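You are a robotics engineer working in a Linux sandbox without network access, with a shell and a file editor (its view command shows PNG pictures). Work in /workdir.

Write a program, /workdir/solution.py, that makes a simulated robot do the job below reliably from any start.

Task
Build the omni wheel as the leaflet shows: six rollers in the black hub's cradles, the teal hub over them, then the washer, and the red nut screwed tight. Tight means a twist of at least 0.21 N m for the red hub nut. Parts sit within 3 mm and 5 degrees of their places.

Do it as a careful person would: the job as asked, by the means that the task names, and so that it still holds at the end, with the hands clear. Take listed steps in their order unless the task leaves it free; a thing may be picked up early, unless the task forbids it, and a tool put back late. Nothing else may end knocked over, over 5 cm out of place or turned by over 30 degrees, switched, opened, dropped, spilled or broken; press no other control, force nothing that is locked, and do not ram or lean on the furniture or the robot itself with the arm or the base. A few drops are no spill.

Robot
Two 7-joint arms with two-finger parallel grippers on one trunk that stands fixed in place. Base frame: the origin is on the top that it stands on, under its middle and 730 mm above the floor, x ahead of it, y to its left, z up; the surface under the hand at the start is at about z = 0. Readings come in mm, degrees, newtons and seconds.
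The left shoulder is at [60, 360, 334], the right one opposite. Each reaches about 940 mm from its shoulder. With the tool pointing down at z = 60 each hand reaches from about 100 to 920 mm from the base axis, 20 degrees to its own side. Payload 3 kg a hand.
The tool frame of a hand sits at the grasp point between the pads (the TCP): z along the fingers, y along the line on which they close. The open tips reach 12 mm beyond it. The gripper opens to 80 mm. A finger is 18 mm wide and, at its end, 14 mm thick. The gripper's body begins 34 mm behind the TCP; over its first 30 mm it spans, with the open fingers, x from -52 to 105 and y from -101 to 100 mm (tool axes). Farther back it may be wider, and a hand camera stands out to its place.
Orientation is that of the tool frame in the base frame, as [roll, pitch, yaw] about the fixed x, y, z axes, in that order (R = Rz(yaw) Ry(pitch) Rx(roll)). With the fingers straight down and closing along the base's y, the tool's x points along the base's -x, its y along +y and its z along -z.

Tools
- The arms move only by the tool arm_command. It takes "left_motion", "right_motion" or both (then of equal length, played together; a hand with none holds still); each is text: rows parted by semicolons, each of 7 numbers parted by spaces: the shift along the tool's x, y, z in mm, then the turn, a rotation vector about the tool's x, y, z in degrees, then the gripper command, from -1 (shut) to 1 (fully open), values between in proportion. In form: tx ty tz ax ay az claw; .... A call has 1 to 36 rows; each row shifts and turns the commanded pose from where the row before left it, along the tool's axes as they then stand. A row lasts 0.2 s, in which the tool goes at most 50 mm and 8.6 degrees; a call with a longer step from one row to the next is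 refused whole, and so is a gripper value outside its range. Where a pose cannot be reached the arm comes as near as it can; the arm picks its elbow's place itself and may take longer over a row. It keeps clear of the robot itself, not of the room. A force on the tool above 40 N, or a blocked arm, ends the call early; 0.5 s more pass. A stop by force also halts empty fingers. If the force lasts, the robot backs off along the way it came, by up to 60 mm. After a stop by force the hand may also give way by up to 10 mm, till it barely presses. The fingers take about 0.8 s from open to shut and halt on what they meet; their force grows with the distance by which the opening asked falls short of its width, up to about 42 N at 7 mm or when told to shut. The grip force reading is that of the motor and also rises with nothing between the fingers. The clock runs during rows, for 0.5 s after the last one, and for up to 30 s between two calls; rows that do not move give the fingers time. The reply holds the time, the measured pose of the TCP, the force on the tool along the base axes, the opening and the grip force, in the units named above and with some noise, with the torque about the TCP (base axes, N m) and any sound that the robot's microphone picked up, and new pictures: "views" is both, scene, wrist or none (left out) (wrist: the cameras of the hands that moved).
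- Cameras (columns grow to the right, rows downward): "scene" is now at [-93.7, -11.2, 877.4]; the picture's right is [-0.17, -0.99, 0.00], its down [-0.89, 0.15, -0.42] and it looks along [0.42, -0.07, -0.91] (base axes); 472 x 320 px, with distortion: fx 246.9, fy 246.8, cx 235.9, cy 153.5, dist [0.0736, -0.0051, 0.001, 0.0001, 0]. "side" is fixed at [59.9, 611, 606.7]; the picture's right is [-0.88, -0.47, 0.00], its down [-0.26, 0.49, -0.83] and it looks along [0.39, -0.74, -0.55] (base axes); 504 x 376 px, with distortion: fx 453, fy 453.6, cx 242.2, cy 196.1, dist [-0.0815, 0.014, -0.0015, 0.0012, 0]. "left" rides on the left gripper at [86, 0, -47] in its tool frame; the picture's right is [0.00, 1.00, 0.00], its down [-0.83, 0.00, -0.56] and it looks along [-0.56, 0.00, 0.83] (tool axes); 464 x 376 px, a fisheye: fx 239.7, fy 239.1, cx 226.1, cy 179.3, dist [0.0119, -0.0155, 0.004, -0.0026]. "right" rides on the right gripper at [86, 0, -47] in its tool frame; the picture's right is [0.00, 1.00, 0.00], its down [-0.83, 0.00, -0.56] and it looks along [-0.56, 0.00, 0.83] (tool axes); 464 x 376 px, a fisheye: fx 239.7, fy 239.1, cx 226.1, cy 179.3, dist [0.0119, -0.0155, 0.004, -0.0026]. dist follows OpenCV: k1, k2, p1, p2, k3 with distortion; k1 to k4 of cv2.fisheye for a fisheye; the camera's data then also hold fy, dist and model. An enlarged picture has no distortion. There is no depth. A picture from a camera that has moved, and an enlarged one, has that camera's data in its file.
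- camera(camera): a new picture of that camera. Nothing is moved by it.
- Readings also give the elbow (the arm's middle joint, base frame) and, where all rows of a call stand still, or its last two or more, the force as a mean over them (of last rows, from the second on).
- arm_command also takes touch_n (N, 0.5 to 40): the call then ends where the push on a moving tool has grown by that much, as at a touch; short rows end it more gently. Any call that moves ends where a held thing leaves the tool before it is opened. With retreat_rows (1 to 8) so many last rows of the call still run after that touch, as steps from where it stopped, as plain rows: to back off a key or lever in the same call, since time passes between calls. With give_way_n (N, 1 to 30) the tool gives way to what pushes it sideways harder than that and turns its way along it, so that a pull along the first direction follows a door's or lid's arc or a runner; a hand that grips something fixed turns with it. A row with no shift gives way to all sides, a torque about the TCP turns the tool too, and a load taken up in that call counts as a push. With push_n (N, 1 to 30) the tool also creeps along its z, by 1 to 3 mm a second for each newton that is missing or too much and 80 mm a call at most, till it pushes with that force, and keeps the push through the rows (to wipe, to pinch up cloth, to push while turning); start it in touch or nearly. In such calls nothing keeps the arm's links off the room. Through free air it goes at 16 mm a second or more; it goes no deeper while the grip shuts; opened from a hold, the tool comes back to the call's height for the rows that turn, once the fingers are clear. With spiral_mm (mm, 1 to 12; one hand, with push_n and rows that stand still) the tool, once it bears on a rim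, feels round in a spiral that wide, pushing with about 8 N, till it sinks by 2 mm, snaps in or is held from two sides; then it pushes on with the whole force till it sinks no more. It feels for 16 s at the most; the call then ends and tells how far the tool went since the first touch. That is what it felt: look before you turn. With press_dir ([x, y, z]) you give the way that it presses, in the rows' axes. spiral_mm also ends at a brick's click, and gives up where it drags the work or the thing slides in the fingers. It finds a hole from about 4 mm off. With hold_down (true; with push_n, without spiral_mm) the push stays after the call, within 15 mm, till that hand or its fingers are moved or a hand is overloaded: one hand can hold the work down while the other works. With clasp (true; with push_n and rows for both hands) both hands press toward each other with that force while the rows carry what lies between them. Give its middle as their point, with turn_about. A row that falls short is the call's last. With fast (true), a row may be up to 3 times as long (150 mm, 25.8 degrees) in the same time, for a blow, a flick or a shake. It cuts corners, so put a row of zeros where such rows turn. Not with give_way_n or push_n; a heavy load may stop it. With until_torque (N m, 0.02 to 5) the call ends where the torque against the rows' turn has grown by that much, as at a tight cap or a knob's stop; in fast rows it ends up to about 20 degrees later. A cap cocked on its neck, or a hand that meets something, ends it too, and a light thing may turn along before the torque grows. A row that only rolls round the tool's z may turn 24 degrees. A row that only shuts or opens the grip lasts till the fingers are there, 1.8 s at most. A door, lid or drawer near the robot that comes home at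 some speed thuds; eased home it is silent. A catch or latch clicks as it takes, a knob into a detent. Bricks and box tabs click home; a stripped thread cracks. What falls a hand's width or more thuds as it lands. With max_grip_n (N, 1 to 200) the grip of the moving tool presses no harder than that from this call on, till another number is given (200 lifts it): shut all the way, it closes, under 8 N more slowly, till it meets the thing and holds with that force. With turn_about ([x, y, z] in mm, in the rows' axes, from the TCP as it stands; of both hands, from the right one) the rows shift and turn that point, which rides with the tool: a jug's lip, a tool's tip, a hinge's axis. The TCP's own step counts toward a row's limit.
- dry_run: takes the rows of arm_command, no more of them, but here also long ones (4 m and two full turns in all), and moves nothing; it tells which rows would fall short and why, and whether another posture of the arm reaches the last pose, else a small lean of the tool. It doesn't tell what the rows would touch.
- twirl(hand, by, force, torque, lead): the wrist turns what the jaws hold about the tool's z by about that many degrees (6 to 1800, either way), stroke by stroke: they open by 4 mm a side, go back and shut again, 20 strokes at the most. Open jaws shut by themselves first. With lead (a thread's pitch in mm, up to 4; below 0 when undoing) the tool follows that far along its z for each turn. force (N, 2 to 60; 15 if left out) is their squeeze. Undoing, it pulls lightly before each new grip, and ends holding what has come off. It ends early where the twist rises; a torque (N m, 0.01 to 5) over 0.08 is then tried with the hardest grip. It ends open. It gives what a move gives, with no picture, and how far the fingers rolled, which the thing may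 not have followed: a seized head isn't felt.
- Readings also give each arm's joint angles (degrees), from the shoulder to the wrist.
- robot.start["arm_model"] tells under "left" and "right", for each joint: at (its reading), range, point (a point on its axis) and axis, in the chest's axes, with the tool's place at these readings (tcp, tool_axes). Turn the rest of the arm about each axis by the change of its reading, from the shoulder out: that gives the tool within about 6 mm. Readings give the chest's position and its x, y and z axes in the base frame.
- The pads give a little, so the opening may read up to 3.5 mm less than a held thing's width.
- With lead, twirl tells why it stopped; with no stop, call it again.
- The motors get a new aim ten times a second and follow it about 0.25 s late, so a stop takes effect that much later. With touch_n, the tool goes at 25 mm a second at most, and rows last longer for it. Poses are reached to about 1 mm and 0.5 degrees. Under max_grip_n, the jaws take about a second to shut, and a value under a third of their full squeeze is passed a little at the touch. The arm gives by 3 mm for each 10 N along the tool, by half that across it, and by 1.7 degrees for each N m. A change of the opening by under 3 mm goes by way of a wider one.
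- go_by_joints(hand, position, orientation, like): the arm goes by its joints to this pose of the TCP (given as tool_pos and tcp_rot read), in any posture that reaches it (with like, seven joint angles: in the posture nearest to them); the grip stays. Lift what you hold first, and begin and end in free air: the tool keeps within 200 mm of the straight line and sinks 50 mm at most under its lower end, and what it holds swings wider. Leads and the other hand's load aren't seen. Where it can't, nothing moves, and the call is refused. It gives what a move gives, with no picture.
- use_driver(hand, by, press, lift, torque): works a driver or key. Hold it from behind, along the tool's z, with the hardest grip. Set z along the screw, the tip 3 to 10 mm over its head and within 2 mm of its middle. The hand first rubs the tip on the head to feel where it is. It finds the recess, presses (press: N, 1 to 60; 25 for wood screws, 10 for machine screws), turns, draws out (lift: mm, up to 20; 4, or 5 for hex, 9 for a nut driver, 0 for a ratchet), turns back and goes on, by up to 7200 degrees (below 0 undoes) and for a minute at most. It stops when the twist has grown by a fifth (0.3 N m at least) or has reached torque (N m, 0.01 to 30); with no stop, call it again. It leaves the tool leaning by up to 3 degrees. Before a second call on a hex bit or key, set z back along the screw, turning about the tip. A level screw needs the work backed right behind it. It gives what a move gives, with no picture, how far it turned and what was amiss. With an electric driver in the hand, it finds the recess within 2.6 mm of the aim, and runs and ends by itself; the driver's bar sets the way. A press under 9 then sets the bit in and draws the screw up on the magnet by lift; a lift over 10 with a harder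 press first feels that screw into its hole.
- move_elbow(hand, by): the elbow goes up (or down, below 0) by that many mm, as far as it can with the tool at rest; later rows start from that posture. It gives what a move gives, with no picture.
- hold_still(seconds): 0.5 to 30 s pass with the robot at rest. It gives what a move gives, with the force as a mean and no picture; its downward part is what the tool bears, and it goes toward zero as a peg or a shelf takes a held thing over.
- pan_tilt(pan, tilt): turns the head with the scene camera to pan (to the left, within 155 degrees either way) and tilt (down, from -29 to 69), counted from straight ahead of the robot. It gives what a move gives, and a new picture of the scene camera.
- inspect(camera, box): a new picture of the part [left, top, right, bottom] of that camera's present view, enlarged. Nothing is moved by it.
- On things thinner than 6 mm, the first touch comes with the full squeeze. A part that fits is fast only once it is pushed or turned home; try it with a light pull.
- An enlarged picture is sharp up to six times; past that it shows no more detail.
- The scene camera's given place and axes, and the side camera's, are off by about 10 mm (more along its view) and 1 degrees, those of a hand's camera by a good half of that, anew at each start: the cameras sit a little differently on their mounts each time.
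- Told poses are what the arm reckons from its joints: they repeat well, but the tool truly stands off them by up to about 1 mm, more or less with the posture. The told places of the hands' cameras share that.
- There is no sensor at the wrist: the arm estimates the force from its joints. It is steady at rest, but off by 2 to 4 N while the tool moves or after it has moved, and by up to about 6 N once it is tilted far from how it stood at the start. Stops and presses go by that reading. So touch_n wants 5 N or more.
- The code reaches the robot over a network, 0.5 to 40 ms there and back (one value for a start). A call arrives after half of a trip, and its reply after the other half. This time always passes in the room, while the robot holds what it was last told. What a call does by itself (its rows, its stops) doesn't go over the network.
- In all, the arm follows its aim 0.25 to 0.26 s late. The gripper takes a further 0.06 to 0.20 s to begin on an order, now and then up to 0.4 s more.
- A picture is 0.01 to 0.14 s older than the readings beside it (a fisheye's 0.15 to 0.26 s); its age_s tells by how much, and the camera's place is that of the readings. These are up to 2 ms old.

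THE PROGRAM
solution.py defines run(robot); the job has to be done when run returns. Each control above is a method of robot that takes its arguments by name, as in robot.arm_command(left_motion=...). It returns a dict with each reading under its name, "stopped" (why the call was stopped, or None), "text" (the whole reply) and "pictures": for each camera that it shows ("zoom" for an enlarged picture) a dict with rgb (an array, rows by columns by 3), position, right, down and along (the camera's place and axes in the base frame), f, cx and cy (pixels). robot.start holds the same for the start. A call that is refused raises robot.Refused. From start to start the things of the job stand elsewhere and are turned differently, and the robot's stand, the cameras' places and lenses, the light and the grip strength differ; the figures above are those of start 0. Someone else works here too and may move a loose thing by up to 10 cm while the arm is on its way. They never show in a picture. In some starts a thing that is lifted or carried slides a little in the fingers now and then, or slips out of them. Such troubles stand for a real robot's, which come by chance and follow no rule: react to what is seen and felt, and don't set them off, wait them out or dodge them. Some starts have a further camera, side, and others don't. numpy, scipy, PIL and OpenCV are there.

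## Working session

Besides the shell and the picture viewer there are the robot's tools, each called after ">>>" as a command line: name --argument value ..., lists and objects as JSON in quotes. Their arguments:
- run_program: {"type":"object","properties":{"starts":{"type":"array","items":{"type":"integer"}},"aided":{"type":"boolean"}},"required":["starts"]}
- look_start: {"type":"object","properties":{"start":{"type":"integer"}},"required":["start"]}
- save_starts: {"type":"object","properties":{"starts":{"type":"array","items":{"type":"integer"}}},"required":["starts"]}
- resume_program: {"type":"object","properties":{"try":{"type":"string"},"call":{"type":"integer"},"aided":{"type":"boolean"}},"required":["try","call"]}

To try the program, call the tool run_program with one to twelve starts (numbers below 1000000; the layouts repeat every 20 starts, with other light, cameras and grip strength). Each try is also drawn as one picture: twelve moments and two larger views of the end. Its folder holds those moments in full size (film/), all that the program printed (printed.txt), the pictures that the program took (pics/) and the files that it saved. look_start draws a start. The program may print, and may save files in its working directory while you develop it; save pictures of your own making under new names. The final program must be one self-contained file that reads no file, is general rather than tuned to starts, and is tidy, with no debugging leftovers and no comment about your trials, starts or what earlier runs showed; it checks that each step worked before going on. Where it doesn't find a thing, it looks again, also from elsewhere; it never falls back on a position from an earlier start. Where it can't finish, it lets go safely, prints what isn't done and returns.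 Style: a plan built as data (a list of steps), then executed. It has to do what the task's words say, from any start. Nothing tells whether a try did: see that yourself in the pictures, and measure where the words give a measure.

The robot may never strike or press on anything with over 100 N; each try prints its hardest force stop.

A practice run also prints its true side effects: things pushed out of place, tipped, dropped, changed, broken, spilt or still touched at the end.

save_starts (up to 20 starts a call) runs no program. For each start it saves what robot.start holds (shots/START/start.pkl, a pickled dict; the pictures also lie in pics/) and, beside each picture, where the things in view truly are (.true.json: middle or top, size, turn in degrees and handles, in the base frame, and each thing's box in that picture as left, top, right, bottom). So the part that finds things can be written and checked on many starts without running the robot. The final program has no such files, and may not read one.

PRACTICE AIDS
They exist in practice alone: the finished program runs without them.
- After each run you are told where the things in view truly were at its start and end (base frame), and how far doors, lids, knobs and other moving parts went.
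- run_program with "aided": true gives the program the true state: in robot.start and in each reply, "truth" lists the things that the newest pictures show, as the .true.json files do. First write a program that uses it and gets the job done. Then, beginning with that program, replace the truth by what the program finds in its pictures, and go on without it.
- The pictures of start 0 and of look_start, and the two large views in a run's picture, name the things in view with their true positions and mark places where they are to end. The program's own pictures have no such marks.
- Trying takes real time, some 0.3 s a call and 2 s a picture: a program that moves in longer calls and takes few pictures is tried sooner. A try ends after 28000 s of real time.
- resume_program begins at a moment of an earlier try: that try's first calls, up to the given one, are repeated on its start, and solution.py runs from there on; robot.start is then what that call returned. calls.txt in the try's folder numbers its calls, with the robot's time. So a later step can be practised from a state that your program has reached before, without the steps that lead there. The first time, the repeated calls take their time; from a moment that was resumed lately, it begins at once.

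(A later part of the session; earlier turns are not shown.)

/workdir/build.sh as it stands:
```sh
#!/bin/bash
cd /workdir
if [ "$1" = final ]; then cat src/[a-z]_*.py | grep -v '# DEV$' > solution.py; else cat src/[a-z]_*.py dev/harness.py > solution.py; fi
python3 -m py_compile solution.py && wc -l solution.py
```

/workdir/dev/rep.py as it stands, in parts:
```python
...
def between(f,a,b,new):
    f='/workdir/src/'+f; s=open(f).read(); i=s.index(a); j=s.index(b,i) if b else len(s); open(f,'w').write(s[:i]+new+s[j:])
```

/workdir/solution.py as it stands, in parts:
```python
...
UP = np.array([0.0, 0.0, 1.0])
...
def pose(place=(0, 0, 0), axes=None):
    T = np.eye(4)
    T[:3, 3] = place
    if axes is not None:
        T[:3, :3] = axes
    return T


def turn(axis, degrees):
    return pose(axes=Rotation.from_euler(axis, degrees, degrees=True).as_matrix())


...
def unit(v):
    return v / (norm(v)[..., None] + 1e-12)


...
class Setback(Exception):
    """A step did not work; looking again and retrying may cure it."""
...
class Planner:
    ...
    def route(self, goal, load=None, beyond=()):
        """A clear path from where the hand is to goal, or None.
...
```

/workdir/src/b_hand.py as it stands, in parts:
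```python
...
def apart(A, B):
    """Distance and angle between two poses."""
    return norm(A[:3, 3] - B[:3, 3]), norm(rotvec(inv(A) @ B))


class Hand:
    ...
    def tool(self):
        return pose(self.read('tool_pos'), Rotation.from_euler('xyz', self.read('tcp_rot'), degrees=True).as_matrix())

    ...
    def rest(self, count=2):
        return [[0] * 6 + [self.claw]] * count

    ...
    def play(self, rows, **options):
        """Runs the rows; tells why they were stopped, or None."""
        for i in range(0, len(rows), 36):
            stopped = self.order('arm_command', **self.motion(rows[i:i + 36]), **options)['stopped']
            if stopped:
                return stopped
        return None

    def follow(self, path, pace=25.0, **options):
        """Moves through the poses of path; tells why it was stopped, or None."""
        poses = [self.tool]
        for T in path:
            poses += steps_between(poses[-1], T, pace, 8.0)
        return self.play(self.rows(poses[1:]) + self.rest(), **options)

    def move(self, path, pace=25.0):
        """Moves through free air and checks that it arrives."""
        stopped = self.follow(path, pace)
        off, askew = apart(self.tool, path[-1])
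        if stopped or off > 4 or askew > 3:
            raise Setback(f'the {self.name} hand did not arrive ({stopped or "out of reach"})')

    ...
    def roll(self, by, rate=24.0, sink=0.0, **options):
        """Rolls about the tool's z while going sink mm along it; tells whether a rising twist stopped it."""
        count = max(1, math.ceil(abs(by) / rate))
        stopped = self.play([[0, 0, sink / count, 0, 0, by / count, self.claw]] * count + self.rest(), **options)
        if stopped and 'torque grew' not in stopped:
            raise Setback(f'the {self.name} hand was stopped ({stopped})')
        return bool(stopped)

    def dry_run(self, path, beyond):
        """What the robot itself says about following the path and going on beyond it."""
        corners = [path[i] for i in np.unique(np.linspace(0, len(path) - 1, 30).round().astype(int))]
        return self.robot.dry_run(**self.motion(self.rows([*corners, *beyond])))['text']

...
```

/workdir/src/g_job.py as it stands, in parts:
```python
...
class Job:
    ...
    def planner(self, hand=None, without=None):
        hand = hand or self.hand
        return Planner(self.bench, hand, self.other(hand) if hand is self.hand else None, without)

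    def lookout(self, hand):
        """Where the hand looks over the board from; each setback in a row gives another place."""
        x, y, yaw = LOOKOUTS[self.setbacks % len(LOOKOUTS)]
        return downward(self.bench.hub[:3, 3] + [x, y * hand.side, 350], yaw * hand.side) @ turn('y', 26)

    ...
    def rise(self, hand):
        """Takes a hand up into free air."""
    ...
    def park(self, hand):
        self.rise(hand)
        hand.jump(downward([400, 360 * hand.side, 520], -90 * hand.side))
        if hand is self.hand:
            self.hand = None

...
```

```bash
cd /workdir && cat src/c_fit.py; cat dev/harness.py
```

```text
# ---------------------------------------------------------------- fitting shapes to pictures

def lathe(profile, count=36):
    """Points of a round body about z; profile lists (radius, z)."""
    return np.vstack([circle(radius, z, count) for radius, z in profile])


def block(xs, ys, zs):
    return np.array(list(itertools.product(xs, ys, zs)), float)


def sixfold(points):
    return [apply(turn('z', 60 * k), points) for k in range(6)]


def shares(rgb):
    """Red, green and blue as shares of the strongest of them."""
    c = rgb.astype(np.float32) + 2
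    return np.moveaxis(c / c.max(-1, keepdims=True), -1, 0)


def below(value, limit, soft=0.12):
    return np.clip(0.5 + (limit - value) / (2 * soft), 0, 1)


def orange(rgb):
    r, g, b = shares(rgb)
    return np.minimum.reduce([below(g, 0.66), below(-g, -0.24, 0.06), below(b, 0.4), below(-rgb[..., 0].astype(float), -25, 10)])


def red(rgb):
    r, g, b = shares(rgb)
    return np.minimum.reduce([below(g - b, 0.16, 0.06), below(g, 0.55), below(-rgb[..., 0].astype(float), -22, 10)])


def teal(rgb):
    r, g, b = shares(rgb)
    return np.minimum.reduce([below(r, 0.45, 0.08), below(-g, -0.85), below(-rgb[..., 1].astype(float), -25, 10)])


def hull(view, points):
    """Indices and pixels of the corners of a convex body's outline, anticlockwise."""
    pixels = view.project(points)
    corners = cv2.convexHull(pixels.astype(np.float32), returnPoints=False)[:, 0]
    return corners, pixels[corners]


def outward(corners):
    along = unit(np.roll(corners, -1, 0) - corners)
    return np.c_[along[:, 1], -along[:, 0]]


def covered(pixels, corners, margin):
    return np.einsum('nka,ka->nk', pixels[:, None] - corners, outward(corners)).max(1) < margin


def outline(view, pieces, T, screens, spacing=1.0):
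    """Points on the visible outline of convex pieces at pose T, with their normals in the picture."""
    scale = view.focal[0] / norm(T[:3, 3] - view.eye)
    hulls = [hull(view, apply(T, piece)) for piece in pieces]
    hidden = [hull(view, screen)[1] for screen in screens]
    points, normals = [], []
    for piece, (index, corners) in zip(pieces, hulls):
        ends = np.cumsum(norm(np.roll(corners, -1, 0) - corners))
        marks = np.arange(0.25, ends[-1], spacing * scale)
        edge = np.searchsorted(ends, marks)
        back = ((ends[edge] - marks) / np.diff(ends, prepend=0)[edge])[:, None]
        found = piece[index[edge]] * back + piece[np.roll(index, -1)[edge]] * (1 - back)
        pixels = view.project(apply(T, found))
        keep = view.shows(pixels, 6)
        for other in [c for _, c in hulls if c is not corners] + hidden:
            keep &= ~covered(pixels, other, 0.7 * scale)
        points.append(found[keep])
        normals.append(outward(corners)[edge[keep]])
    return np.vstack(points), np.vstack(normals)


def edges_near(view, colour, pixels, normals, reach):
    """For each pixel, how far along its normal the colour ends, and whether it clearly does."""
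    steps = np.linspace(-1, 1, 61) * (reach + 4)
    rgb = view.sample(view.rgb, pixels[:, None] + normals[:, None] * steps[:, None])
    span = max(2, round(3.5 / (steps[1] - steps[0])))
    total = np.cumsum(colour(rgb), 1)
    drop = (2 * total[:, span:-span] - total[:, :-2 * span] - total[:, 2 * span:]) / span
    best = (drop * (1 - 0.5 * (steps[span:-span] / steps[-1]) ** 2)).argmax(1)
    rows = np.arange(len(pixels))
    window = rgb[rows[:, None], best[:, None] + np.arange(2 * span + 1)]
    inside, outside = window[:, :2].mean(1), window[:, -2:].mean(1)
    mix = np.einsum('nka,na->nk', window - outside[:, None], inside - outside) / (norm(inside - outside)[:, None] ** 2 + 1)
    return steps[best] + (np.clip(mix, 0, 1).sum(1) - 0.5) * (steps[1] - steps[0]), drop[rows, best] > 0.3


def soft(misses):
    """Misses tamed so that the large ones count little."""
    return np.sign(misses) * np.sqrt(np.log1p(misses ** 2))


def fit_outline(view, pieces, colour, T, belief, reaches, screens=lambda T: []):
    """Pose near T at which the outline lies on the colour's edges, and the share of it that does.

    belief(T) gives further misses, in standard deviations; reaches are the search widths in mm."""
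    share = 0.0
    for reach in reaches:
        scale = view.focal[0] / norm(T[:3, 3] - view.eye)
        points, normals = outline(view, pieces, T, screens(T))
        if len(points) < 12:
            return T, 0.0
        pixels = view.project(apply(T, points))
        offsets, clear = edges_near(view, colour, pixels, normals, reach * scale)
        if clear.sum() < 12:
            return T, 0.0
        seen = pixels + normals * offsets[:, None]

        def misses(x):
            across = ((view.project(apply(T @ nudge(x), points)) - seen) * normals).sum(1)
            return (across[clear] + x[6]) / max(0.3 * reach * scale, 0.6)

        def softened(x):
            return np.r_[soft(misses(x)), belief(T @ nudge(x)), x[:6] / 50, x[6] / 0.3]

        x = least_squares(softened, np.zeros(7), max_nfev=8).x
        share = (np.abs(misses(x)) < 2).sum() / len(points)
        T = T @ nudge(x)
    return T, share


def silhouette(view, bodies, swell=0):
    """Mask of the convex bodies in the picture, grown by swell pixels."""
    mask = np.zeros(view.rgb.shape[:2], np.uint8)
    for body in bodies:
        corners = np.clip(hull(view, body)[1], -4000, 4000)
        cv2.fillConvexPoly(mask, np.round(corners * 8).astype(np.int32), 1, shift=3)
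    return cv2.dilate(mask, np.ones((2 * swell + 1,) * 2, np.uint8)) > 0


def slide_onto(view, pieces, T, score):
    """How well the shape matches a score picture at best, and its pose moved level to that spot."""
    shrink = min(1.0, 1.5 * norm(T[:3, 3] - view.eye) / view.focal[0])
    shape, score = (cv2.resize(image.astype(np.float32), None, fx=shrink, fy=shrink, interpolation=cv2.INTER_AREA)
                    for image in (silhouette(view, [apply(T, piece) for piece in pieces]), score))
    rim = cv2.dilate(shape, np.ones((7, 7), np.uint8)) - shape
    if shape.sum() < 10 or rim.sum() < 10:
        return 0.0, T
    x, y, w, h = cv2.boundingRect((rim + shape > 0).astype(np.uint8))
    stencil = (shape / shape.sum() - 0.6 * rim / rim.sum())[y:y + h, x:x + w]
    match = cv2.matchTemplate(np.pad(score, ((h // 2,), (w // 2,))), stencil, cv2.TM_CCORR)
    _, best, _, (u, v) = cv2.minMaxLoc(match)
    pixel = view.project(T[:3, 3]) + np.array([u - w // 2 - x, v - h // 2 - y]) / shrink
    return best, pose(view.at_height(pixel, T[2, 3]), T[:3, :3])


def slopes(view, blur):
    """How fast the three colours change along the picture's columns and rows, per blur pixels."""
    image = np.log(cv2.GaussianBlur(view.rgb.astype(np.float32), (0, 0), blur) + 12)
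    return [np.stack(np.gradient(image[..., c], axis=(1, 0)), -1) * blur for c in range(3)]


def edge_strength(field, pixels, normals):
    """From 0 to 1: how clearly an edge crosses each normal at its pixel."""
    flat = pixels.astype(np.float32).reshape(-1, len(normals), 2)
    found = np.stack([cv2.remap(plane, flat, None, cv2.INTER_LINEAR) for plane in field], -2)
    across = norm((found * normals[:, None]).sum(-1))
    along = norm((found * normals[:, None, ::-1] * [1, -1]).sum(-1))
    excess = np.maximum(across - 1.5 * along, 0)
    return excess / (excess + 0.02)


def unscreened(view, points, screens):
    pixels = view.project(points)
    keep = view.shows(pixels, 4)
    for screen in screens:
        keep &= ~covered(pixels, hull(view, screen)[1], 0.4 * view.focal[0] / norm(points[0] - view.eye))
    return keep


def fit_edges(view, edges, T, screens):
    """The small level shift and turn of T at which straight edges match best, and how well they do."""
    marks = np.vstack([a + np.linspace(0.2, 0.8, 5)[:, None] * (b - a) for a, b in edges])
    pixels = view.project(apply(T, marks))
    tangents = unit(view.project(apply(T, marks + np.repeat(edges[:, 1] - edges[:, 0], 5, 0) / 20)) - pixels)
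    keep = unscreened(view, apply(T, marks), screens)
    marks, normals = marks[keep], tangents[keep, ::-1] * [1, -1]
    if len(marks) < 50:
        return np.eye(4), 0.0
    best, match = np.zeros(3), 0.0
    for step in (0.4, 0.12):
        field = slopes(view, max(0.7, 0.8 * step * view.focal[0] / norm(T[:3, 3] - view.eye)))
        trials = best + step * block(*[range(-4, 5)] * 3)
        placed = np.array([apply(T @ nudge([x, y, 0, 0, 0, yaw]), marks) for x, y, yaw in trials])
        scores = edge_strength(field, view.project(placed), normals).mean(1)
        best, match = trials[scores.argmax()], scores.max()
    return nudge([*best[:2], 0, 0, 0, best[2]]), match


def rim_points(view, rims, T, screens):
    """Visible points of round edges at pose T, and their normals in the picture.

    Each rim is (radius, z, the range of its outward direction's share towards the camera in which it shows)."""
    toward = unit(apply(inv(T), view.eye) * [1, 1, 0])
    rings = [circle(1, count=int(6 * radius)) for radius, _, _ in rims]
    points = np.vstack([ring[(ring @ toward >= low) & (ring @ toward <= high)] * radius + UP * z
                        for ring, (radius, z, (low, high)) in zip(rings, rims)])
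    pixels = view.project(apply(T, points))
    tangents = unit(view.project(apply(T @ turn('z', 0.5), points)) - pixels)
    keep = unscreened(view, apply(T, points), screens)
    return points[keep], tangents[keep, ::-1] * [1, -1]


def fit_rims(view, rims, starts, belief, screens, reach):
    """Pose within reach mm of one of the starts at which round edges of any colour match best, and how well."""
    scale = view.focal[0] / norm(starts[0][:3, 3] - view.eye)
    coarse, fine = (slopes(view, max(0.7, blur * scale)) for blur in (0.25, 0.1))
    steps = np.arange(-reach, reach + 0.1, 0.35) * scale
    shifts = block(steps, steps, [0])[:, :2]
    guesses = []
    for T in starts:
        points, normals = rim_points(view, rims, T, screens)
        if len(points) > 30:
            scores = edge_strength(coarse, view.project(apply(T, points)) + shifts[:, None], normals).mean(1)
            ray = view.rays(view.project(T[:3, 3]) + shifts[scores.argmax()])
            T = pose(view.eye + ray * norm(T[:3, 3] - view.eye), T[:3, :3])
            guesses.append((scores.max() - (soft(belief(T)) ** 2).sum() / 200, T))
    best = (starts[0], 0.0, -np.inf)
    for _, T in sorted(guesses, key=lambda guess: -guess[0])[:3]:
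        for field, size in ((coarse, 1.0), (fine, 0.3)):
            points, normals = rim_points(view, rims, T, screens)
            axes = np.column_stack([*view.pose[:3, :2].T, 3 * unit(T[:3, 3] - view.eye)])

            def placed(x):
                return pose(axes @ x[:3]) @ T @ nudge([0, 0, 0, *(5 * x[3:]), 0])

            def match(P):
                return edge_strength(field, view.project(apply(P, points)), normals).mean()

            found = minimize(lambda x: (belief(placed(x)) ** 2).sum() / 200 - match(placed(x)), np.zeros(5), method='Nelder-Mead',
                             options={'initial_simplex': size * 0.3 * np.eye(6, 5, -1), 'xatol': 0.02, 'fatol': 1e-3})
            T = placed(found.x)
        best = max(best, (T, match(T), -found.fun), key=lambda fit: fit[2])
    return best[:2]


# ---- practice harness
import pickle, time as _time, traceback
class _Tap:
    def __init__(s, robot):
        for n in SIDES:
            if n not in robot.start['pictures']: robot.start['pictures'][n] = robot.camera(camera=n)['pictures'][n]
        s._r = robot; s.start = robot.start; s.Refused = robot.Refused; s.log = [('start', {}, robot.start)]; s.truth = robot.start.get('truth'); s.note = ''
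    def __getattr__(s, name):
        f = getattr(s._r, name)
        def call(**kw):
            try:
                o = f(**kw)
            except s.Refused as e:
                s.log.append((name, kw, {'refused': str(e)})); print('   REFUSED', name, e); raise
            s.log.append((name, dict(kw, note=s.note, state=_state()), o))
            if 'truth' in o: s.truth = o['truth']
            if o.get('stopped') and 'torque grew' not in o['stopped']: print('   [%d] %s stopped: %s' % (len(s.log) - 1, name, o['stopped'].split('; the commanded')[0].replace('the force on the tool changed by as much as was asked', 'touch')))
            if name in ('twirl',) or any('sound' in k or 'hear' in k for k in o):
                print('   [%d] %s:' % (len(s.log) - 1, name), ' | '.join(l for l in o['text'].split('\n') if not l.startswith(('left_', 'right_', 'chest', 'head', 'left j', 'right j'))))
            return o
        return call
_run = run
def run(robot):
    t = _Tap(robot); globals()['TAP'] = t
    try:
        _run(t)
    except Exception:
        traceback.print_exc(file=__import__('sys').stdout)
    finally:
        for n, kw, o in t.log:
            for p in o.get('pictures', {}).values():
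                if 'rgb' in p and not isinstance(p['rgb'], bytes):
                    p['rgb'] = cv2.imencode('.png', p['rgb'])[1].tobytes()
        pickle.dump(_FITS, open('fits.pkl', 'wb'))
        pickle.dump(t.log, open('log.pkl', 'wb'))
np.set_printoptions(suppress=True, precision=2, linewidth=170)
_NAMES = {'roller': 'orange roller', 'teal hub': 'teal upper hub', 'washer': 'steel hub washer', 'nut': 'red hub nut'}
def _true(kind, T):
    c = [t for t in (TAP.truth or []) if t['name'] == _NAMES[kind.name]]
    if not c: return 'no truth'
    t = min(c, key=lambda t: norm(np.array(t['centre']) - T[:3, 3]))
    return 'err %s true yaw %s tilt %s z %s' % (np.round(T[:3, 3] - t['centre'], 1), t['yaw'], t['tilt'], t['foot_top_z'])
def _desc(kind, T):
    tilt = 90 - angle(T[:3, 0], UP) if kind is ROLLER else angle(T[:3, 2], UP)
    return '%s %s yaw %.1f tilt %.1f' % (kind.name, np.round(T[:3, 3], 1), bearing(T[:3, 0]), tilt)
_FITS = []
def compare(tag, kind, T, share, hand=None):
    i = max(k for k, e in enumerate(TAP.log) if e[2].get('pictures')); h = JOB.hand
    _FITS.append(dict(i=i, tag=tag, kind=kind.name, T=T, share=share, mount=h.mount, tool=h.tool, fingers=h.fingers(), hub=JOB.bench.hub.copy(), truth=[t for t in (TAP.truth or []) if t['name'] == _NAMES[kind.name]]))
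    extra = ''
    if hand is not None:
        G = inv(hand.tool) @ T; extra = ' in hand %s axis %s' % (G[:3, 3], np.degrees(G[:3, kind.axis]).round(1))
    print('   [%d] %s %s share %.2f | %s%s' % (len(TAP.log) - 1, tag, _desc(kind, T), share, _true(kind, T), extra))
_shown = set()
def show(bench):
    for p in bench.parts:
        k = p.pose.tobytes()
        if k not in _shown and not bench.seated(p):
            _shown.add(k); print('   seen', _desc(p.kind, p.pose), '|', _true(p.kind, p.pose))
    print('[%d] survey t=%.0f cpu=%.0f: %d parts, %d seated' % (len(TAP.log) - 1, [o['clock'] for _, _, o in TAP.log if 'clock' in o][-1], _time.process_time(), len(bench.parts), sum(bench.seated(p) for p in bench.parts)))

JOB = None
_KINDS = {k.name: k for k in (ROLLER, TEAL_HUB, WASHER, NUT)}
def _state():
    j = JOB
    if j is None or j.bench is None: return None
    b = j.bench
    return dict(hand=j.hand and j.hand.name, hands=[(h.mount, h.calibrated, h.claw) for h in j.hands], hub=b.hub.copy(), play=b.play, leaflet=b.leaflet, bulky=b.bulky, parts=[(p.kind.name, p.pose) for p in b.parts])
def attach(job):
    globals()['JOB'] = job
    clock = job.robot.start.get('clock', 0)
    if clock > 1:
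        import json, os
        name = open('/workdir/dev/resume.txt').read().split()[0]
        if name == 'none': return
        log = pickle.load(open(f'/workdir/runs/{name}/log.pkl', 'rb'))
        k = min((i for i, e in enumerate(log) if 'clock' in e[2]), key=lambda i: abs(log[i][2]['clock'] - clock))
        st = log[min(k + 1, len(log) - 1)][1]['state']; print('restored', name, k, clock, log[k][2]['clock'])
        job.bench = b = Bench(st['hub']); b.play = st.get('play', np.eye(4)); b.leaflet = st['leaflet']; b.bulky = st['bulky']; b.parts = [Part(_KINDS[n], T) for n, T in st['parts']]
        for h, (m, c, claw) in zip(job.hands, log[k][1]['state']['hands']):
            h.mount, h.calibrated, h.claw = m, c, claw
            if h.name == st['hand']: job.hand = h
def tell(tag, h):
    T = {t['name']: t for t in (TAP.truth or [])}
    n, b = T.get('red hub nut', {}), T.get('black lower hub', {})
    print('   ', tag, h.read('tool_pos')[2], 'j7', h.posture[6], 'op', h.opening, h.read('grasp_force'), 'F', h.read('ft_force'), 'nut', n.get('yaw'), n.get('centre'), 'hub', b.get('yaw'), b.get('tilt'))
import builtins as _b
_LINES = []
def _print(*a, **k):
    import io
    f = io.StringIO(); _b.print(*a, file=f); _LINES.append(f.getvalue())
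_run2 = run
def run(robot):
    globals()['print'] = _print
    try:
        _run2(robot)
    finally:
        open('debug.txt', 'w').write(''.join(_LINES))
        msgs = Counter(l.split(': ', 1)[-1].strip()[:70] for l in _LINES if l[0] not in ' [' and not l.startswith(('plan', 'left m', 'right m')))
        _b.print('lowered', sum('lowered' in l for l in _LINES), 'picks', sum('gripped' in l for l in _LINES), 'cpu', round(_time.process_time()), dict(msgs))
```

```bash
cd /workdir && cat src/e_see.py; ls runs | tail -12
```

```text
# ---------------------------------------------------------------- finding things

def blue(rgb):
    r, g, b = shares(rgb)
    return below(r - b, -0.03, 0.1)


def find_bulky(view, hub):
    """Solids for large dark things, such as a tote, that stand behind the board."""
    level, places = view.from_above(view.rgb.max(-1), apply(hub, [200, 0, 45]), 620, 5.0)
    near = apply(inv(hub), places)
    behind = (near[..., 0] > 105) & (near[..., 0] < 390) & (level > 0)
    mask = (behind & (level < 0.55 * np.median(level[behind]))).astype(np.uint8)
    mask = cv2.morphologyEx(mask, cv2.MORPH_OPEN, np.ones((4, 4), np.uint8))
    count, labels, stats, _ = cv2.connectedComponentsWithStats(mask)
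    solids = []
    for label in 1 + np.flatnonzero(stats[1:, 4] * 25 > 12000):
        low, high = np.percentile(near[labels == label], (0.5, 99.5), axis=0)
        solids.append(box((low[0] - 5, high[0] + 5), (low[1] - 10, high[1] + 10), (0, 95)))
    return moved(hub, solids)


def find_leaflet(view, hub):
    """Pose of the leaflet behind the board, found by the outlines of its coloured figures, or None."""
    r, g, b = shares(view.rgb)
    vivid = np.clip(np.abs(r - g - np.median(r - g)) / 0.25, 0, 1)

    def marks(grow):
        return apply(LEAFLET_FACE, np.vstack([circle(1, count=16) * [a + grow, b + grow, 0] + [x, y, 0]
                                              for x, y, a, b in LEAFLET_FIGURES]))

    def placed(x):
        return hub @ pose([x[0], x[1], 0]) @ turn('z', x[2])

    def contrast(image, points):
        values = view.sample(image, view.project(points))
        return values[..., :80].mean(-1) - values[..., 80:].mean(-1)

    coarse, fine = np.vstack([marks(-7), marks(9)]), np.vstack([marks(-3), marks(3)])
    blurred = cv2.GaussianBlur(vivid, (0, 0), 2 * view.focal[0] / view.eye[2])
    shifts = block(range(100, 281, 5), range(-140, 141, 5), [0])
    best = (-1, None)
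    for yaw in range(-20, 21, 2):
        scores = contrast(blurred, apply(hub, apply(turn('z', yaw), coarse) + shifts[:, None]))
        best = max(best, (scores.max(), [*shifts[scores.argmax(), :2], yaw]))
    x = np.array(best[1])
    found = minimize(lambda v: -contrast(vivid, apply(placed(v), fine)), x, method='Nelder-Mead',
                     options={'initial_simplex': x + np.vstack([np.zeros(3), np.diag([3, 3, 1])]), 'xatol': 0.1})
    return placed(found.x) if -found.fun > 0.25 else None


def board_yaw(view, hub):
    """The board's yaw, from its edges, or None."""
    def level(T):
        return np.r_[T[2, 3] / 0.5, T[:2, 2] / 0.003]

    T, share = fit_outline(view, [corners_of(BOARD)], blue, hub, level, (14, 10, 6, 4, 3))
    return bearing(T[:3, 0]) if share > 0.5 else None


def levelled(kind, T):
    """The same part, with its own z as nearly upward as its symmetry allows."""
    if kind.axis == 2:
        return T
    side = np.cross(UP, T[:3, 0])
    if norm(side) < 0.1:
        return T
    return pose(T[:3, 3], np.column_stack([T[:3, 0], unit(side), np.cross(T[:3, 0], unit(side))]))


def slant(kind, T):
    """How far a part is from lying flat, in degrees."""
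    return abs(angle(T[:3, kind.axis], UP) - (90 if kind is ROLLER else 0))


def sits_in(kind, T, seat):
    """Whether a part is in a seat, heeding its symmetry; the nut may be anywhere down its thread."""
    off, askew = T[:3, 3] - seat[:3, 3], angle(T[:3, kind.axis], seat[:3, kind.axis])
    if kind is NUT:
        return norm(off[:2]) < 4 and -11 < off[2] < 5 and askew < 20
    if kind is ROLLER:
        askew = min(askew, 180 - askew)
    if kind is TEAL_HUB:
        askew = max(askew, abs(wrap(bearing(T[:3, 0]) - bearing(seat[:3, 0]), 60)))
    return norm(off) < 2.4 and askew < (12 if kind is WASHER else 5)


def fit_part(view, kind, T, belief, screens, reaches=(4, 3, 2, 1, 0.6)):
    """The pose near T that best explains the picture, and how well it does, from 0 to about 1."""
    if kind is WASHER:
        ray = unit(T[:3, 3] - view.eye)
        starts = [pose(ray * further) @ T for further in (0, -3, 3)]
        T, match = fit_rims(view, WASHER_RIMS, starts, belief, screens, reaches[0])
        return T, match / 0.75
    return fit_outline(view, kind.pieces, kind.colour, T, belief, reaches,
                       lambda at: [*screens, *(apply(at, pin) for pin in kind.pins)])


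def tinted(view, T):
    """Whether the teal hub shows where a washer at this pose would hide it."""
    return teal(view.sample(view.rgb, view.project(apply(T, circle(11, 1.5))))).mean() > 0.6


def near_to(expected, shift, swing):
    """The belief that a part is about where it is expected."""
    return lambda T: np.r_[(T[:3, 3] - expected[:3, 3]) / shift, rotvec(inv(expected) @ T) / swing]


def ball_about(middle, radius):
    return middle + np.vstack([circle(radius, z, 12) for z in (-radius / 3, radius / 3)])


class Bench:
    """What has been seen on the table."""

    def __init__(self, hub):
        self.hub = hub
        self.play = np.eye(4)
        self.leaflet = None
        self.bulky = []
        self.parts = []

    def place_hub(self, hub):
        """Takes a new pose for the board and its hub; the parts in their seats go along."""
        self.parts = [Part(part.kind, hub @ inv(self.hub) @ part.pose) if self.seated(part) else part for part in self.parts]
        self.hub = hub

    def shift_hub(self, middle):
        self.place_hub(pose([*middle[:2], 0], self.hub[:3, :3]))

    def seats(self, kind):
        return [self.hub @ seat for seat in kind.seats]

    def seated(self, part):
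        return any(sits_in(part.kind, part.pose, seat) for seat in self.seats(part.kind))

    def loose(self, kind):
        return [part for part in self.parts if part.kind is kind and not self.seated(part)]

    def free_seats(self, kind):
        return [seat for seat in self.seats(kind)
                if not any(part.kind is kind and sits_in(kind, part.pose, seat) for part in self.parts)]

    def filled(self, kind):
        return not self.free_seats(kind)

    def on_top(self, kind):
        """The topmost part on the black hub that belongs over this kind, in a list of one or none."""
        later = [part for part in self.parts if part.kind in KINDS[KINDS.index(kind) + 1:]
                 and norm((part.pose - self.hub)[:2, 3]) < 50 and part.pose[2, 3] > 24]
        return sorted(later, key=lambda part: part.pose[2, 3])[-1:]

    def near(self, places, reach, other_than):
        """The loose parts of other kinds that come within reach of one of the places."""
        return [part for kind in KINDS if kind is not other_than for part in self.loose(kind)
                if any(norm((part.pose - T)[:2, 3]) < reach + kind.radius for T in places)]

    def forget(self, part):
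        self.parts = [other for other in self.parts if other is not part]

    def furniture(self):
        return moved(self.hub, WORKSPACE) + self.bulky + (moved(self.leaflet, LEAFLET) if self.leaflet is not None else [])

    def solids(self, without=None):
        return (self.furniture() + moved(self.hub, [BOARD] + BOARD_PEGS + CRADLES + SPINDLE + SPOKES)
                + [solid for part in self.parts if part is not without for solid in moved(part.pose, part.kind.solids)])

    def ground(self, points):
        """Height of the table or the board under the points."""
        over = np.abs(apply(inv(self.hub @ BOARD[0]), points)[..., :2]) - BOARD[1][:2]
        return BOARD_TOP * np.clip(0.5 - over.max(-1) / 3, 0, 1)

    def gap(self, kind, T):
        points = apply(T, np.vstack([kind.points, *kind.pins]))
        return (points[:, 2] - self.ground(points)).min()

    def resting(self, kind, T):
        return raised(T, -self.gap(kind, T))

    def bedded(self, view, T):
        """A washer's pose as seen, made to lie flat on the ground if it nearly does."""
        if slant(WASHER, T) > 9 or self.gap(WASHER, T) > 2.5:
            return T
        return pose(view.at_height(view.project(T[:3, 3]), self.resting(WASHER, pose(T[:3, 3]))[2, 3]))

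    def lies(self, kind):
        """The belief that a part rests on the ground, likely level."""
        return lambda T: np.r_[3 * soft(self.gap(kind, T) / 1.5), (T[2, 0] if kind is ROLLER else T[:2, 2]) / 0.3]

    def search(self, view, kind, around, score, screens):
        """The pose of the part that best explains a score picture, or None."""
        spot = view.at_height(view.project(around), 15)
        matches = [slide_onto(view, kind.pieces, pose(spot) @ attitude, score) for attitude in kind.attitudes]
        fits = []
        for level in (True, False):
            for match, T in sorted((m for m in matches if (slant(kind, m[1]) < 1) == level), key=lambda m: -m[0])[:2]:
                if match > 0.45:
                    for _ in range(2):
                        T = pose(view.at_height(view.project(T[:3, 3]), self.resting(kind, T)[2, 3]), T[:3, :3])
                    fits.append(fit_part(view, kind, T, self.lies(kind), screens))
        for seat in self.free_seats(kind):
            shape = silhouette(view, kind.bodies(seat))
            if shape.any() and score[shape].mean() > 0.5:
                T, share = fit_part(view, kind, seat, near_to(seat, 1.5, 8), screens)
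                fits.append((T, share * 1.15))
        T, share = max(fits, key=lambda fit: fit[1] - slant(kind, fit[0]) / 250, default=(None, 0))
        return levelled(kind, T) if share > 0.5 else None

    def shadows(self, view, kind, swell):
        """Mask of the known parts of a kind and of the furniture that bears colours like theirs."""
        bodies = [body for part in self.parts if part.kind is kind for body in kind.bodies(part.pose)]
        page = apply(self.leaflet @ LEAFLET_FACE, shell((-205, 205), (12, 297), (0, 0), 20))
        return (silhouette(view, bodies, swell)
                | silhouette(view, [page] + [corners_of(solid) for solid in self.bulky]))

    def still_there(self, view, part, screens):
        others = [body for other in self.parts if other.pose[2, 3] > part.pose[2, 3] + 3
                  for body in other.kind.bodies(other.pose)]
        shape = silhouette(view, part.kind.bodies(part.pose)) & ~silhouette(view, others + screens)
        return shape.sum() < 10 or part.kind.colour(view.rgb[shape]).mean() > (0.35 if self.seated(part) else 0.55)

    def update(self, hand):
        """Checks the known parts against a wide picture, and looks closer at what is new in it."""
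        wide, fingers = hand.view(), hand.fingers()
        self.parts = [part for part in self.parts if part.kind is WASHER or self.still_there(wide, part, fingers)]
        for kind in (TEAL_HUB, NUT, ROLLER):
            mask = (kind.colour(wide.rgb) > 0.5) & ~self.shadows(wide, kind, 2)
            _, _, stats, middles = cv2.connectedComponentsWithStats(mask.astype(np.uint8))
            for pixels, middle in sorted(zip(stats[1:, 4], middles[1:]), key=lambda blob: -blob[0]):
                spot = wide.at_height(middle, 15)
                area = pixels * (norm(spot - wide.eye) / wide.focal[0]) ** 2
                x, y, _ = apply(inv(self.hub), spot)
                wanted = len(kind.seats) - sum(part.kind is kind for part in self.parts)
                if wanted > 0 and 0.2 < area / kind.radius ** 2 < 9 and -330 < x < 390 and abs(y) < 540:
                    view = hand.zoom(ball_about(spot, kind.radius + 35))
                    for _ in range(wanted):
                        T = self.search(view, kind, spot, kind.colour(view.rgb) * ~self.shadows(view, kind, 1), fingers)
                        if T is None:
                            break
                        self.parts.append(Part(kind, T))

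    def washer_guesses(self, hand):
        """Yields poses at which the washer may be: on its post, on the hub, then wherever the ground shows such a disc."""
        yield self.hub @ WASHER_POST
        yield from self.seats(WASHER)
        taken = Obstacles(standing(self.solids()))
        tiles = block(range(-150, 151, 150), range(-420, 331, 150), [0])
        for tile in tiles[np.argsort(norm(tiles - WASHER_POST[:3, 3] / 2), kind='stable')]:
            spots = apply(self.hub, tile + block(np.arange(-78, 79, 1.5), np.arange(-78, 79, 1.5), [0]))
            spots[:, 2] = self.ground(spots) + 1.5
            middle = spots.mean(0)
            view = hand.zoom(middle + shell((-98, 98), (-98, 98), (0, 0), 50))
            points, normals = rim_points(view, WASHER_RIMS, pose(middle), [])
            if len(points) < 30:
                continue
            field = slopes(view, max(0.7, 0.7 * view.focal[0] / norm(middle - view.eye)))
            scores = edge_strength(field, view.project(spots[:, None] + points[::3]), normals[::3]).mean(1)
            scores *= taken.distances(spots).min(0) > 3
            print('   tile', tile, scores.max().round(2), spots[scores.argmax()])  # DEV
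            if scores.max() > 0.3:
                yield pose(spots[scores.argmax()])

    def find_washer(self, hand):
        for guess in self.washer_guesses(hand):
            view = hand.zoom(ball_about(guess[:3, 3], 30))
            T, share = fit_part(view, WASHER, guess, near_to(guess, 2, 6), hand.fingers(), [3])
            compare('find', WASHER, T, share)  # DEV
            if share > WASHER.sure and not tinted(view, T):
                self.parts.append(Part(WASHER, self.bedded(view, T)))
                return
036_start1010
036_start1013
036_start1016
037_start1002
037_start1007
037_start1008
037_start1009
037_start1012
037_start1015
037_start1018
037_start1020
038_start1009
```

```bash
cd /workdir && cat > /tmp/e.py <<'EOF'
import sys; sys.path.insert(0,'dev')
from rep import *
between('src/g_job.py', '    def rise(self, hand):', '    def park(self, hand):', '''    def rise(self, hand):
        """Takes a hand up into free air: by a planned route, or else feeling its way up, outward or inward."""
        if hand.tool[2, 3] > 340:
            return
        path = hand is self.hand and self.planner().route(self.lookout(hand))
        if path:
            return hand.move(path, 40)
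        out = unit((hand.tool[:3, 3] - hand.arm.points[1]) * [1, 1, 0])
        for aside in (0, 80, -80):
            hand.follow([pose(out * aside + UP * (360 - hand.tool[2, 3])) @ hand.tool], touch_n=15)
            if hand.tool[2, 3] > 200:
                return
        raise Setback(f'the {hand.name} hand cannot rise')

''')
between('src/b_hand.py', '    def roll(self, by', '    def dry_run(', '''    def roll(self, by, rate=24.0, sink=0.0, **options):
        """Rolls about the tool's z while going sink mm along it; tells whether a rising twist stopped it."""
        count, goal = max(1, math.ceil(abs(by) / rate)), self.tool @ turn('z', by)
        stopped = self.play([[0, 0, sink / count, 0, 0, by / count, self.claw]] * count + self.rest(), **options)
        if stopped and 'torque grew' in stopped:
            return True
        if stopped or apart(self.tool, goal)[1] > 8:
            raise Setback(f'the {self.name} hand did not roll round ({stopped or "out of reach"})')
        return False

''')
EOF
cat dev/rep.py; python3 /tmp/e.py && ./build.sh && grep -n "def rise" -A16 solution.py | head -24; cat dev/resume.txt
```

```text
def rep(f,a,b):
    f='/workdir/src/'+f; s=open(f).read(); assert s.count(a)==1,(f,s.count(a),a); open(f,'w').write(s.replace(a,b))
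def between(f,a,b,new):
    f='/workdir/src/'+f; s=open(f).read(); i=s.index(a); j=s.index(b,i) if b else len(s); open(f,'w').write(s[:i]+new+s[j:])
noneTraceback (most recent call last):
  File "/tmp/e.py", line 3, in <module>
    between('src/g_job.py', '    def rise(self, hand):', '    def park(self, hand):', '''    def rise(self, hand):
    ~~~~~~~^^^^^^^^^^^^^^^^^^^^^^^^^^^^^^^^^^^^^^^^^^^^^^^^^^^^^^^^^^^^^^^^^^^^^^^^^^^^^^^^^^^^^^^^^^^^^^^^^^^^^^^
            """Takes a hand up into free air: by a planned route, or else feeling its way up, outward or inward."""
            ^^^^^^^^^^^^^^^^^^^^^^^^^^^^^^^^^^^^^^^^^^^^^^^^^^^^^^^^^^^^^^^^^^^^^^^^^^^^^^^^^^^^^^^^^^^^^^^^^^^^^^^
    ...<11 lines>...
    
    
    ''')
    ^^^^
  File "/workdir/dev/rep.py", line 4, in between
    f='/workdir/src/'+f; s=open(f).read(); i=s.index(a); j=s.index(b,i) if b else len(s); open(f,'w').write(s[:i]+new+s[j:])
                           ~~~~^^^
FileNotFoundError: [Errno 2] No such file or directory: '/workdir/src/src/g_job.py'
```

```bash
cd /workdir && sed -i "s#'src/#'#" /tmp/e.py && python3 /tmp/e.py && ./build.sh && grep -n "def rise" -A14 solution.py | head -16
```

```text
1997 solution.py
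1444:    def rise(self, hand):
1445-        """Takes a hand up into free air: by a planned route, or else feeling its way up, outward or inward."""
1446-        if hand.tool[2, 3] > 340:
1447-            return
1448-        path = hand is self.hand and self.planner().route(self.lookout(hand))
1449-        if path:
1450-            return hand.move(path, 40)
1451-        out = unit((hand.tool[:3, 3] - hand.arm.points[1]) * [1, 1, 0])
1452-        for aside in (0, 80, -80):
1453-            hand.follow([pose(out * aside + UP * (360 - hand.tool[2, 3])) @ hand.tool], touch_n=15)
1454-            if hand.tool[2, 3] > 200:
1455-                return
1456-        raise Setback(f'the {hand.name} hand cannot rise')
1457-
1458-    def park(self, hand):
```

>>> run_program --starts '[1022,1029,1032,1027,1035,1038]' --aided true

```text
start 1022: the program ran to its end; ended at 841 s after 565 calls; force stops 1, the hardest at 40 N; side effects: none; picture: runs/039_start1022/film.png
truly, at the start (base frame, mm): orange roller middle [361.0, 278.0, 18.0], turned -54.0 degrees; orange roller middle [255.0, 435.0, 10.0], turned -27.0 degrees; orange roller middle [416.0, 345.0, 18.0], turned 135.0 degrees; orange roller middle [249.0, -31.0, 18.0], turned 126.0 degrees; orange roller middle [427.0, 88.0, 15.0], turned -174.0 degrees; orange roller middle [452.0, 242.0, 10.0], turned -50.0 degrees; teal upper hub middle [191.0, 115.0, 13.0], turned 66.0 degrees; steel hub washer middle [368.0, -115.0, 19.0], turned -90.0 degrees; red hub nut middle [419.0, -104.0, 15.0], turned 130.0 degrees; leaflet middle [601.0, 125.0, 133.0], turned -90.0 degrees; orange club t-shirt middle [586.0, -300.0, 39.0], its own corners (two of the hem, then the upper outer ends)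 [[667.0, -305.0, 6.0], [591.0, -323.0, 5.0], [570.0, -202.0, 5.0], [647.0, -373.0, 7.0]], the middle of its top edge [494.0, -247.0, 6.0], 17% lying open; gray shirt tote middle [595.0, -290.0, 43.0], turned 90.0 degrees
truly, at the end (base frame, mm): orange roller middle [364.0, 109.0, 19.0], turned -120.0 degrees; orange roller middle [292.0, 151.0, 19.0], turned -121.0 degrees; orange roller middle [327.0, 88.0, 19.0], turned -1.0 degrees; orange roller middle [291.0, 110.0, 19.0], turned 119.0 degrees; orange roller middle [328.0, 172.0, 19.0], turned 179.0 degrees; orange roller middle [364.0, 151.0, 19.0], turned -61.0 degrees; teal upper hub middle [328.0, 130.0, 29.0], turned 89.0 degrees; steel hub washer middle [328.0, 130.0, 38.0], turned -61.0 degrees; red hub nut middle [328.0, 130.0, 46.0], turned 51.0 degrees
lowered 11 picks 9 cpu 67 {'the pictures of the board do not agree': 6, 'The wheel is built and its nut is tight.': 1}

start 1029: the program ran to its end; ended at 853 s after 470 calls; force stops 0; side effects: none; picture: runs/039_start1029/film.png
truly, at the start (base frame, mm): orange roller middle [134.0, 79.0, 18.0], turned -128.0 degrees; orange roller middle [123.0, 253.0, 18.0], turned -45.0 degrees; orange roller middle [195.0, 204.0, 18.0], turned -139.0 degrees; orange roller middle [307.0, 395.0, 10.0], turned -166.0 degrees; orange roller middle [131.0, 180.0, 18.0], turned -31.0 degrees; orange roller middle [331.0, 316.0, 10.0], turned -102.0 degrees; teal upper hub middle [292.0, -56.0, 18.0], turned 104.0 degrees; steel hub washer middle [268.0, -165.0, 19.0], turned -90.0 degrees; red hub nut middle [180.0, -200.0, 15.0], turned -158.0 degrees; leaflet middle [497.0, 49.0, 133.0], turned -89.0 degrees; orange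 club t-shirt middle [486.0, -350.0, 39.0], its own corners (two of the hem, then the upper outer ends) [[567.0, -355.0, 6.0], [491.0, -373.0, 5.0], [470.0, -252.0, 5.0], [547.0, -423.0, 7.0]], the middle of its top edge [394.0, -297.0, 6.0], 17% lying open; gray shirt tote middle [495.0, -340.0, 43.0], turned 90.0 degrees; black lower hub middle [228.0, 80.0, 31.0], turned -90.0 degrees; omni wheel kit board middle [220.0, 80.0, 12.0], turned -90.0 degrees
truly, at the end (base frame, mm): orange roller middle [193.0, 100.0, 19.0], turned -120.0 degrees; orange roller middle [193.0, 59.0, 19.0], turned -61.0 degrees; orange roller middle [228.0, 37.0, 19.0], turned 179.0 degrees; orange roller middle [265.0, 58.0, 19.0], turned -121.0 degrees; orange roller middle [229.0, 121.0, 19.0], turned -1.0 degrees; orange roller middle [265.0, 99.0, 19.0], turned -61.0 degrees; teal upper hub middle [229.0, 79.0, 29.0], turned 89.0 degrees; steel hub washer middle [229.0, 79.0, 38.0], turned 71.0 degrees; red hub nut middle [229.0, 79.0, 46.0], turned 6.0 degrees
lowered 9 picks 11 cpu 96 {'the roller is not where it was': 1, 'the fingers met something on the way to the roller': 1, 'the right hand did not arrive (stopped in row 4 (right hand): the held': 1, 'The wheel is built and its nut is tight.': 1}

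start 1032: the program ran to its end; ended at 646 s after 412 calls; force stops 0; side effects: none; picture: runs/039_start1032/film.png
truly, at the start (base frame, mm): orange roller middle [287.0, 350.0, 18.0], turned 149.0 degrees; orange roller middle [364.0, 102.0, 18.0], turned 114.0 degrees; orange roller middle [368.0, 296.0, 18.0], turned -166.0 degrees; orange roller middle [141.0, -19.0, 10.0], turned 21.0 degrees; orange roller middle [400.0, 247.0, 10.0], turned -55.0 degrees; orange roller middle [187.0, 321.0, 18.0], turned -19.0 degrees; teal upper hub middle [207.0, -146.0, 16.0], turned 48.0 degrees; steel hub washer middle [318.0, -165.0, 19.0], turned -90.0 degrees; red hub nut middle [403.0, -148.0, 7.0], turned -109.0 degrees; leaflet middle [545.0, 51.0, 133.0], turned -90.0 degrees; orange club t-shirt middle [536.0, -350.0, 39.0], its own corners (two of the hem, then the upper outer ends) [[617.0, -355.0, 6.0], [541.0, -373.0, 5.0], [520.0, -252.0, 5.0], [597.0, -423.0, 7.0]], the middle of its top edge [444.0, -297.0, 6.0], 17% lying open; gray shirt tote middle [545.0, -340.0, 43.0], turned 90.0 degrees
truly, at the end (base frame, mm): orange roller middle [314.0, 101.0, 19.0], turned 119.0 degrees; orange roller middle [278.0, 38.0, 19.0], turned 179.0 degrees; orange roller middle [278.0, 122.0, 19.0], turned 179.0 degrees; orange roller middle [242.0, 60.0, 19.0], turned 119.0 degrees; orange roller middle [314.0, 59.0, 19.0], turned -121.0 degrees; orange roller middle [242.0, 102.0, 19.0], turned -120.0 degrees; teal upper hub middle [278.0, 80.0, 29.0], turned 30.0 degrees; steel hub washer middle [278.0, 81.0, 38.0], turned -89.0 degrees; red hub nut middle [278.0, 80.0, 46.0], turned 160.0 degrees
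lowered 10 picks 10 cpu 47 {'there is no place to lay the roller down': 1, 'The wheel is built and its nut is tight.': 1}

start 1027: the program ran to its end; ended at 646 s after 396 calls; force stops 0; side effects: none; picture: runs/039_start1027/film.png
truly, at the start (base frame, mm): orange roller middle [222.0, 227.0, 18.0], turned 62.0 degrees; orange roller middle [268.0, 176.0, 18.0], turned -18.0 degrees; orange roller middle [247.0, 104.0, 18.0], turned -72.0 degrees; orange roller middle [483.0, 66.0, 10.0], turned -85.0 degrees; orange roller middle [457.0, 307.0, 10.0], turned -91.0 degrees; orange roller middle [374.0, 339.0, 10.0], turned -115.0 degrees; teal upper hub middle [251.0, -105.0, 16.0], turned 160.0 degrees; steel hub washer middle [368.0, -215.0, 19.0], turned -90.0 degrees; red hub nut middle [416.0, -182.0, 15.0], turned -47.0 degrees; leaflet middle [587.0, 19.0, 133.0], turned -97.0 degrees; orange club t-shirt middle [586.0, -400.0, 39.0], its own corners (two of the hem, then the upper outer ends) [[667.0, -404.0, 6.0], [591.0, -422.0, 5.0], [570.0, -301.0, 5.0], [647.0, -473.0, 7.0]], the middle of its top edge [494.0, -347.0, 6.0], 17% lying open; gray shirt tote middle [595.0, -390.0, 43.0], turned 90.0 degrees; black lower hub middle [328.0, 30.0, 31.0], turned -90.0 degrees; omni wheel kit board middle [320.0, 30.0, 12.0], turned -90.0 degrees
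truly, at the end (base frame, mm): orange roller middle [292.0, 52.0, 19.0], turned 59.0 degrees; orange roller middle [327.0, -12.0, 19.0], turned -1.0 degrees; orange roller middle [364.0, 51.0, 19.0], turned -61.0 degrees; orange roller middle [292.0, 10.0, 19.0], turned -61.0 degrees; orange roller middle [364.0, 9.0, 19.0], turned -121.0 degrees; orange roller middle [329.0, 72.0, 19.0], turned 179.0 degrees; teal upper hub middle [328.0, 30.0, 29.0], turned 149.0 degrees; steel hub washer middle [328.0, 30.0, 38.0], turned -91.0 degrees; red hub nut middle [328.0, 30.0, 46.0], turned 148.0 degrees
lowered 10 picks 10 cpu 63 {'The wheel is built and its nut is tight.': 1}

start 1035: the program ran to its end; ended at 742 s after 427 calls; force stops 0; side effects: none; picture: runs/039_start1035/film.png
truly, at the start (base frame, mm): orange roller middle [387.0, 248.0, 10.0], turned -165.0 degrees; orange roller middle [204.0, 88.0, 10.0], turned 60.0 degrees; orange roller middle [457.0, 46.0, 10.0], turned -21.0 degrees; orange roller middle [467.0, -97.0, 10.0], turned -118.0 degrees; orange roller middle [203.0, 174.0, 10.0], turned 39.0 degrees; orange roller middle [433.0, 85.0, 10.0], turned 115.0 degrees; teal upper hub middle [258.0, -258.0, 16.0], turned -45.0 degrees; steel hub washer middle [368.0, -315.0, 19.0], turned -90.0 degrees; red hub nut middle [416.0, -150.0, 15.0], turned 15.0 degrees; leaflet middle [594.0, -15.0, 133.0], turned -91.0 degrees; orange club t-shirt middle [586.0, -500.0, 39.0], its own corners (two of the hem, then the upper outer ends) [[667.0, -504.0, 6.0], [591.0, -522.0, 5.0], [570.0, -401.0, 5.0], [647.0, -573.0, 7.0]], the middle of its top edge [494.0, -447.0, 6.0], 17% lying open; gray shirt tote middle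 [595.0, -490.0, 43.0], turned 90.0 degrees; black lower hub middle [328.0, -70.0, 31.0], turned -90.0 degrees; omni wheel kit board middle [320.0, -70.0, 12.0], turned -90.0 degrees
truly, at the end (base frame, mm): orange roller middle [329.0, -27.0, 19.0], turned 179.0 degrees; orange roller middle [364.0, -49.0, 19.0], turned 120.0 degrees; orange roller middle [328.0, -111.0, 19.0], turned 0.0 degrees; orange roller middle [292.0, -90.0, 19.0], turned -61.0 degrees; orange roller middle [364.0, -90.0, 19.0], turned 60.0 degrees; orange roller middle [292.0, -48.0, 19.0], turned 60.0 degrees; teal upper hub middle [328.0, -69.0, 29.0], turned -30.0 degrees; steel hub washer middle [328.0, -69.0, 38.0], turned -91.0 degrees; red hub nut middle [328.0, -69.0, 46.0], turned -18.0 degrees
lowered 10 picks 11 cpu 77 {'the roller is not seen well in the fingers': 1, 'the right hand did not arrive (out of reach)': 1, 'The wheel is built and its nut is tight.': 1}

start 1038: the program ran to its end; ended at 916 s after 548 calls; force stops 0; side effects: none; picture: runs/039_start1038/film.png
truly, at the start (base frame, mm): orange roller middle [207.0, 238.0, 10.0], turned 109.0 degrees; orange roller middle [448.0, -5.0, 10.0], turned -109.0 degrees; orange roller middle [437.0, 233.0, 10.0], turned -119.0 degrees; orange roller middle [239.0, 108.0, 18.0], turned -68.0 degrees; orange roller middle [485.0, 299.0, 10.0], turned 86.0 degrees; orange roller middle [352.0, 301.0, 18.0], turned 18.0 degrees; teal upper hub middle [244.0, -297.0, 12.0], turned 124.0 degrees; steel hub washer middle [368.0, -215.0, 19.0], turned -90.0 degrees; red hub nut middle [210.0, 46.0, 9.0], turned 9.0 degrees; leaflet middle [584.0, 22.0, 133.0], turned -89.0 degrees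; black lower hub middle [328.0, 30.0, 31.0], turned -90.0 degrees; omni wheel kit board middle [320.0, 30.0, 12.0], turned -90.0 degrees; orange club t-shirt middle [586.0, -400.0, 39.0], its own corners (two of the hem, then the upper outer ends) [[667.0, -405.0, 6.0], [591.0, -423.0, 5.0], [570.0, -302.0, 5.0], [647.0, -473.0, 7.0]], the middle of its top edge [494.0, -347.0, 6.0], 17% lying open; gray shirt tote middle [595.0, -390.0, 43.0], turned 90.0 degrees
truly, at the end (base frame, mm): orange roller middle [292.0, 51.0, 19.0], turned -120.0 degrees; orange roller middle [328.0, 71.0, 19.0], turned 180.0 degrees; orange roller middle [364.0, 50.0, 19.0], turned 120.0 degrees; orange roller middle [292.0, 9.0, 19.0], turned -60.0 degrees; orange roller middle [364.0, 8.0, 19.0], turned 60.0 degrees; orange roller middle [328.0, -12.0, 19.0], turned -1.0 degrees; teal upper hub middle [328.0, 30.0, 29.0], turned 150.0 degrees; steel hub washer middle [328.0, 30.0, 38.0], turned -90.0 degrees; red hub nut middle [328.0, 30.0, 46.0], turned -54.0 degrees
lowered 20 picks 11 cpu 104 {'the roller is not where it was': 1, 'the roller will not go into its place': 1, 'The wheel is built and its nut is tight.': 1}
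```

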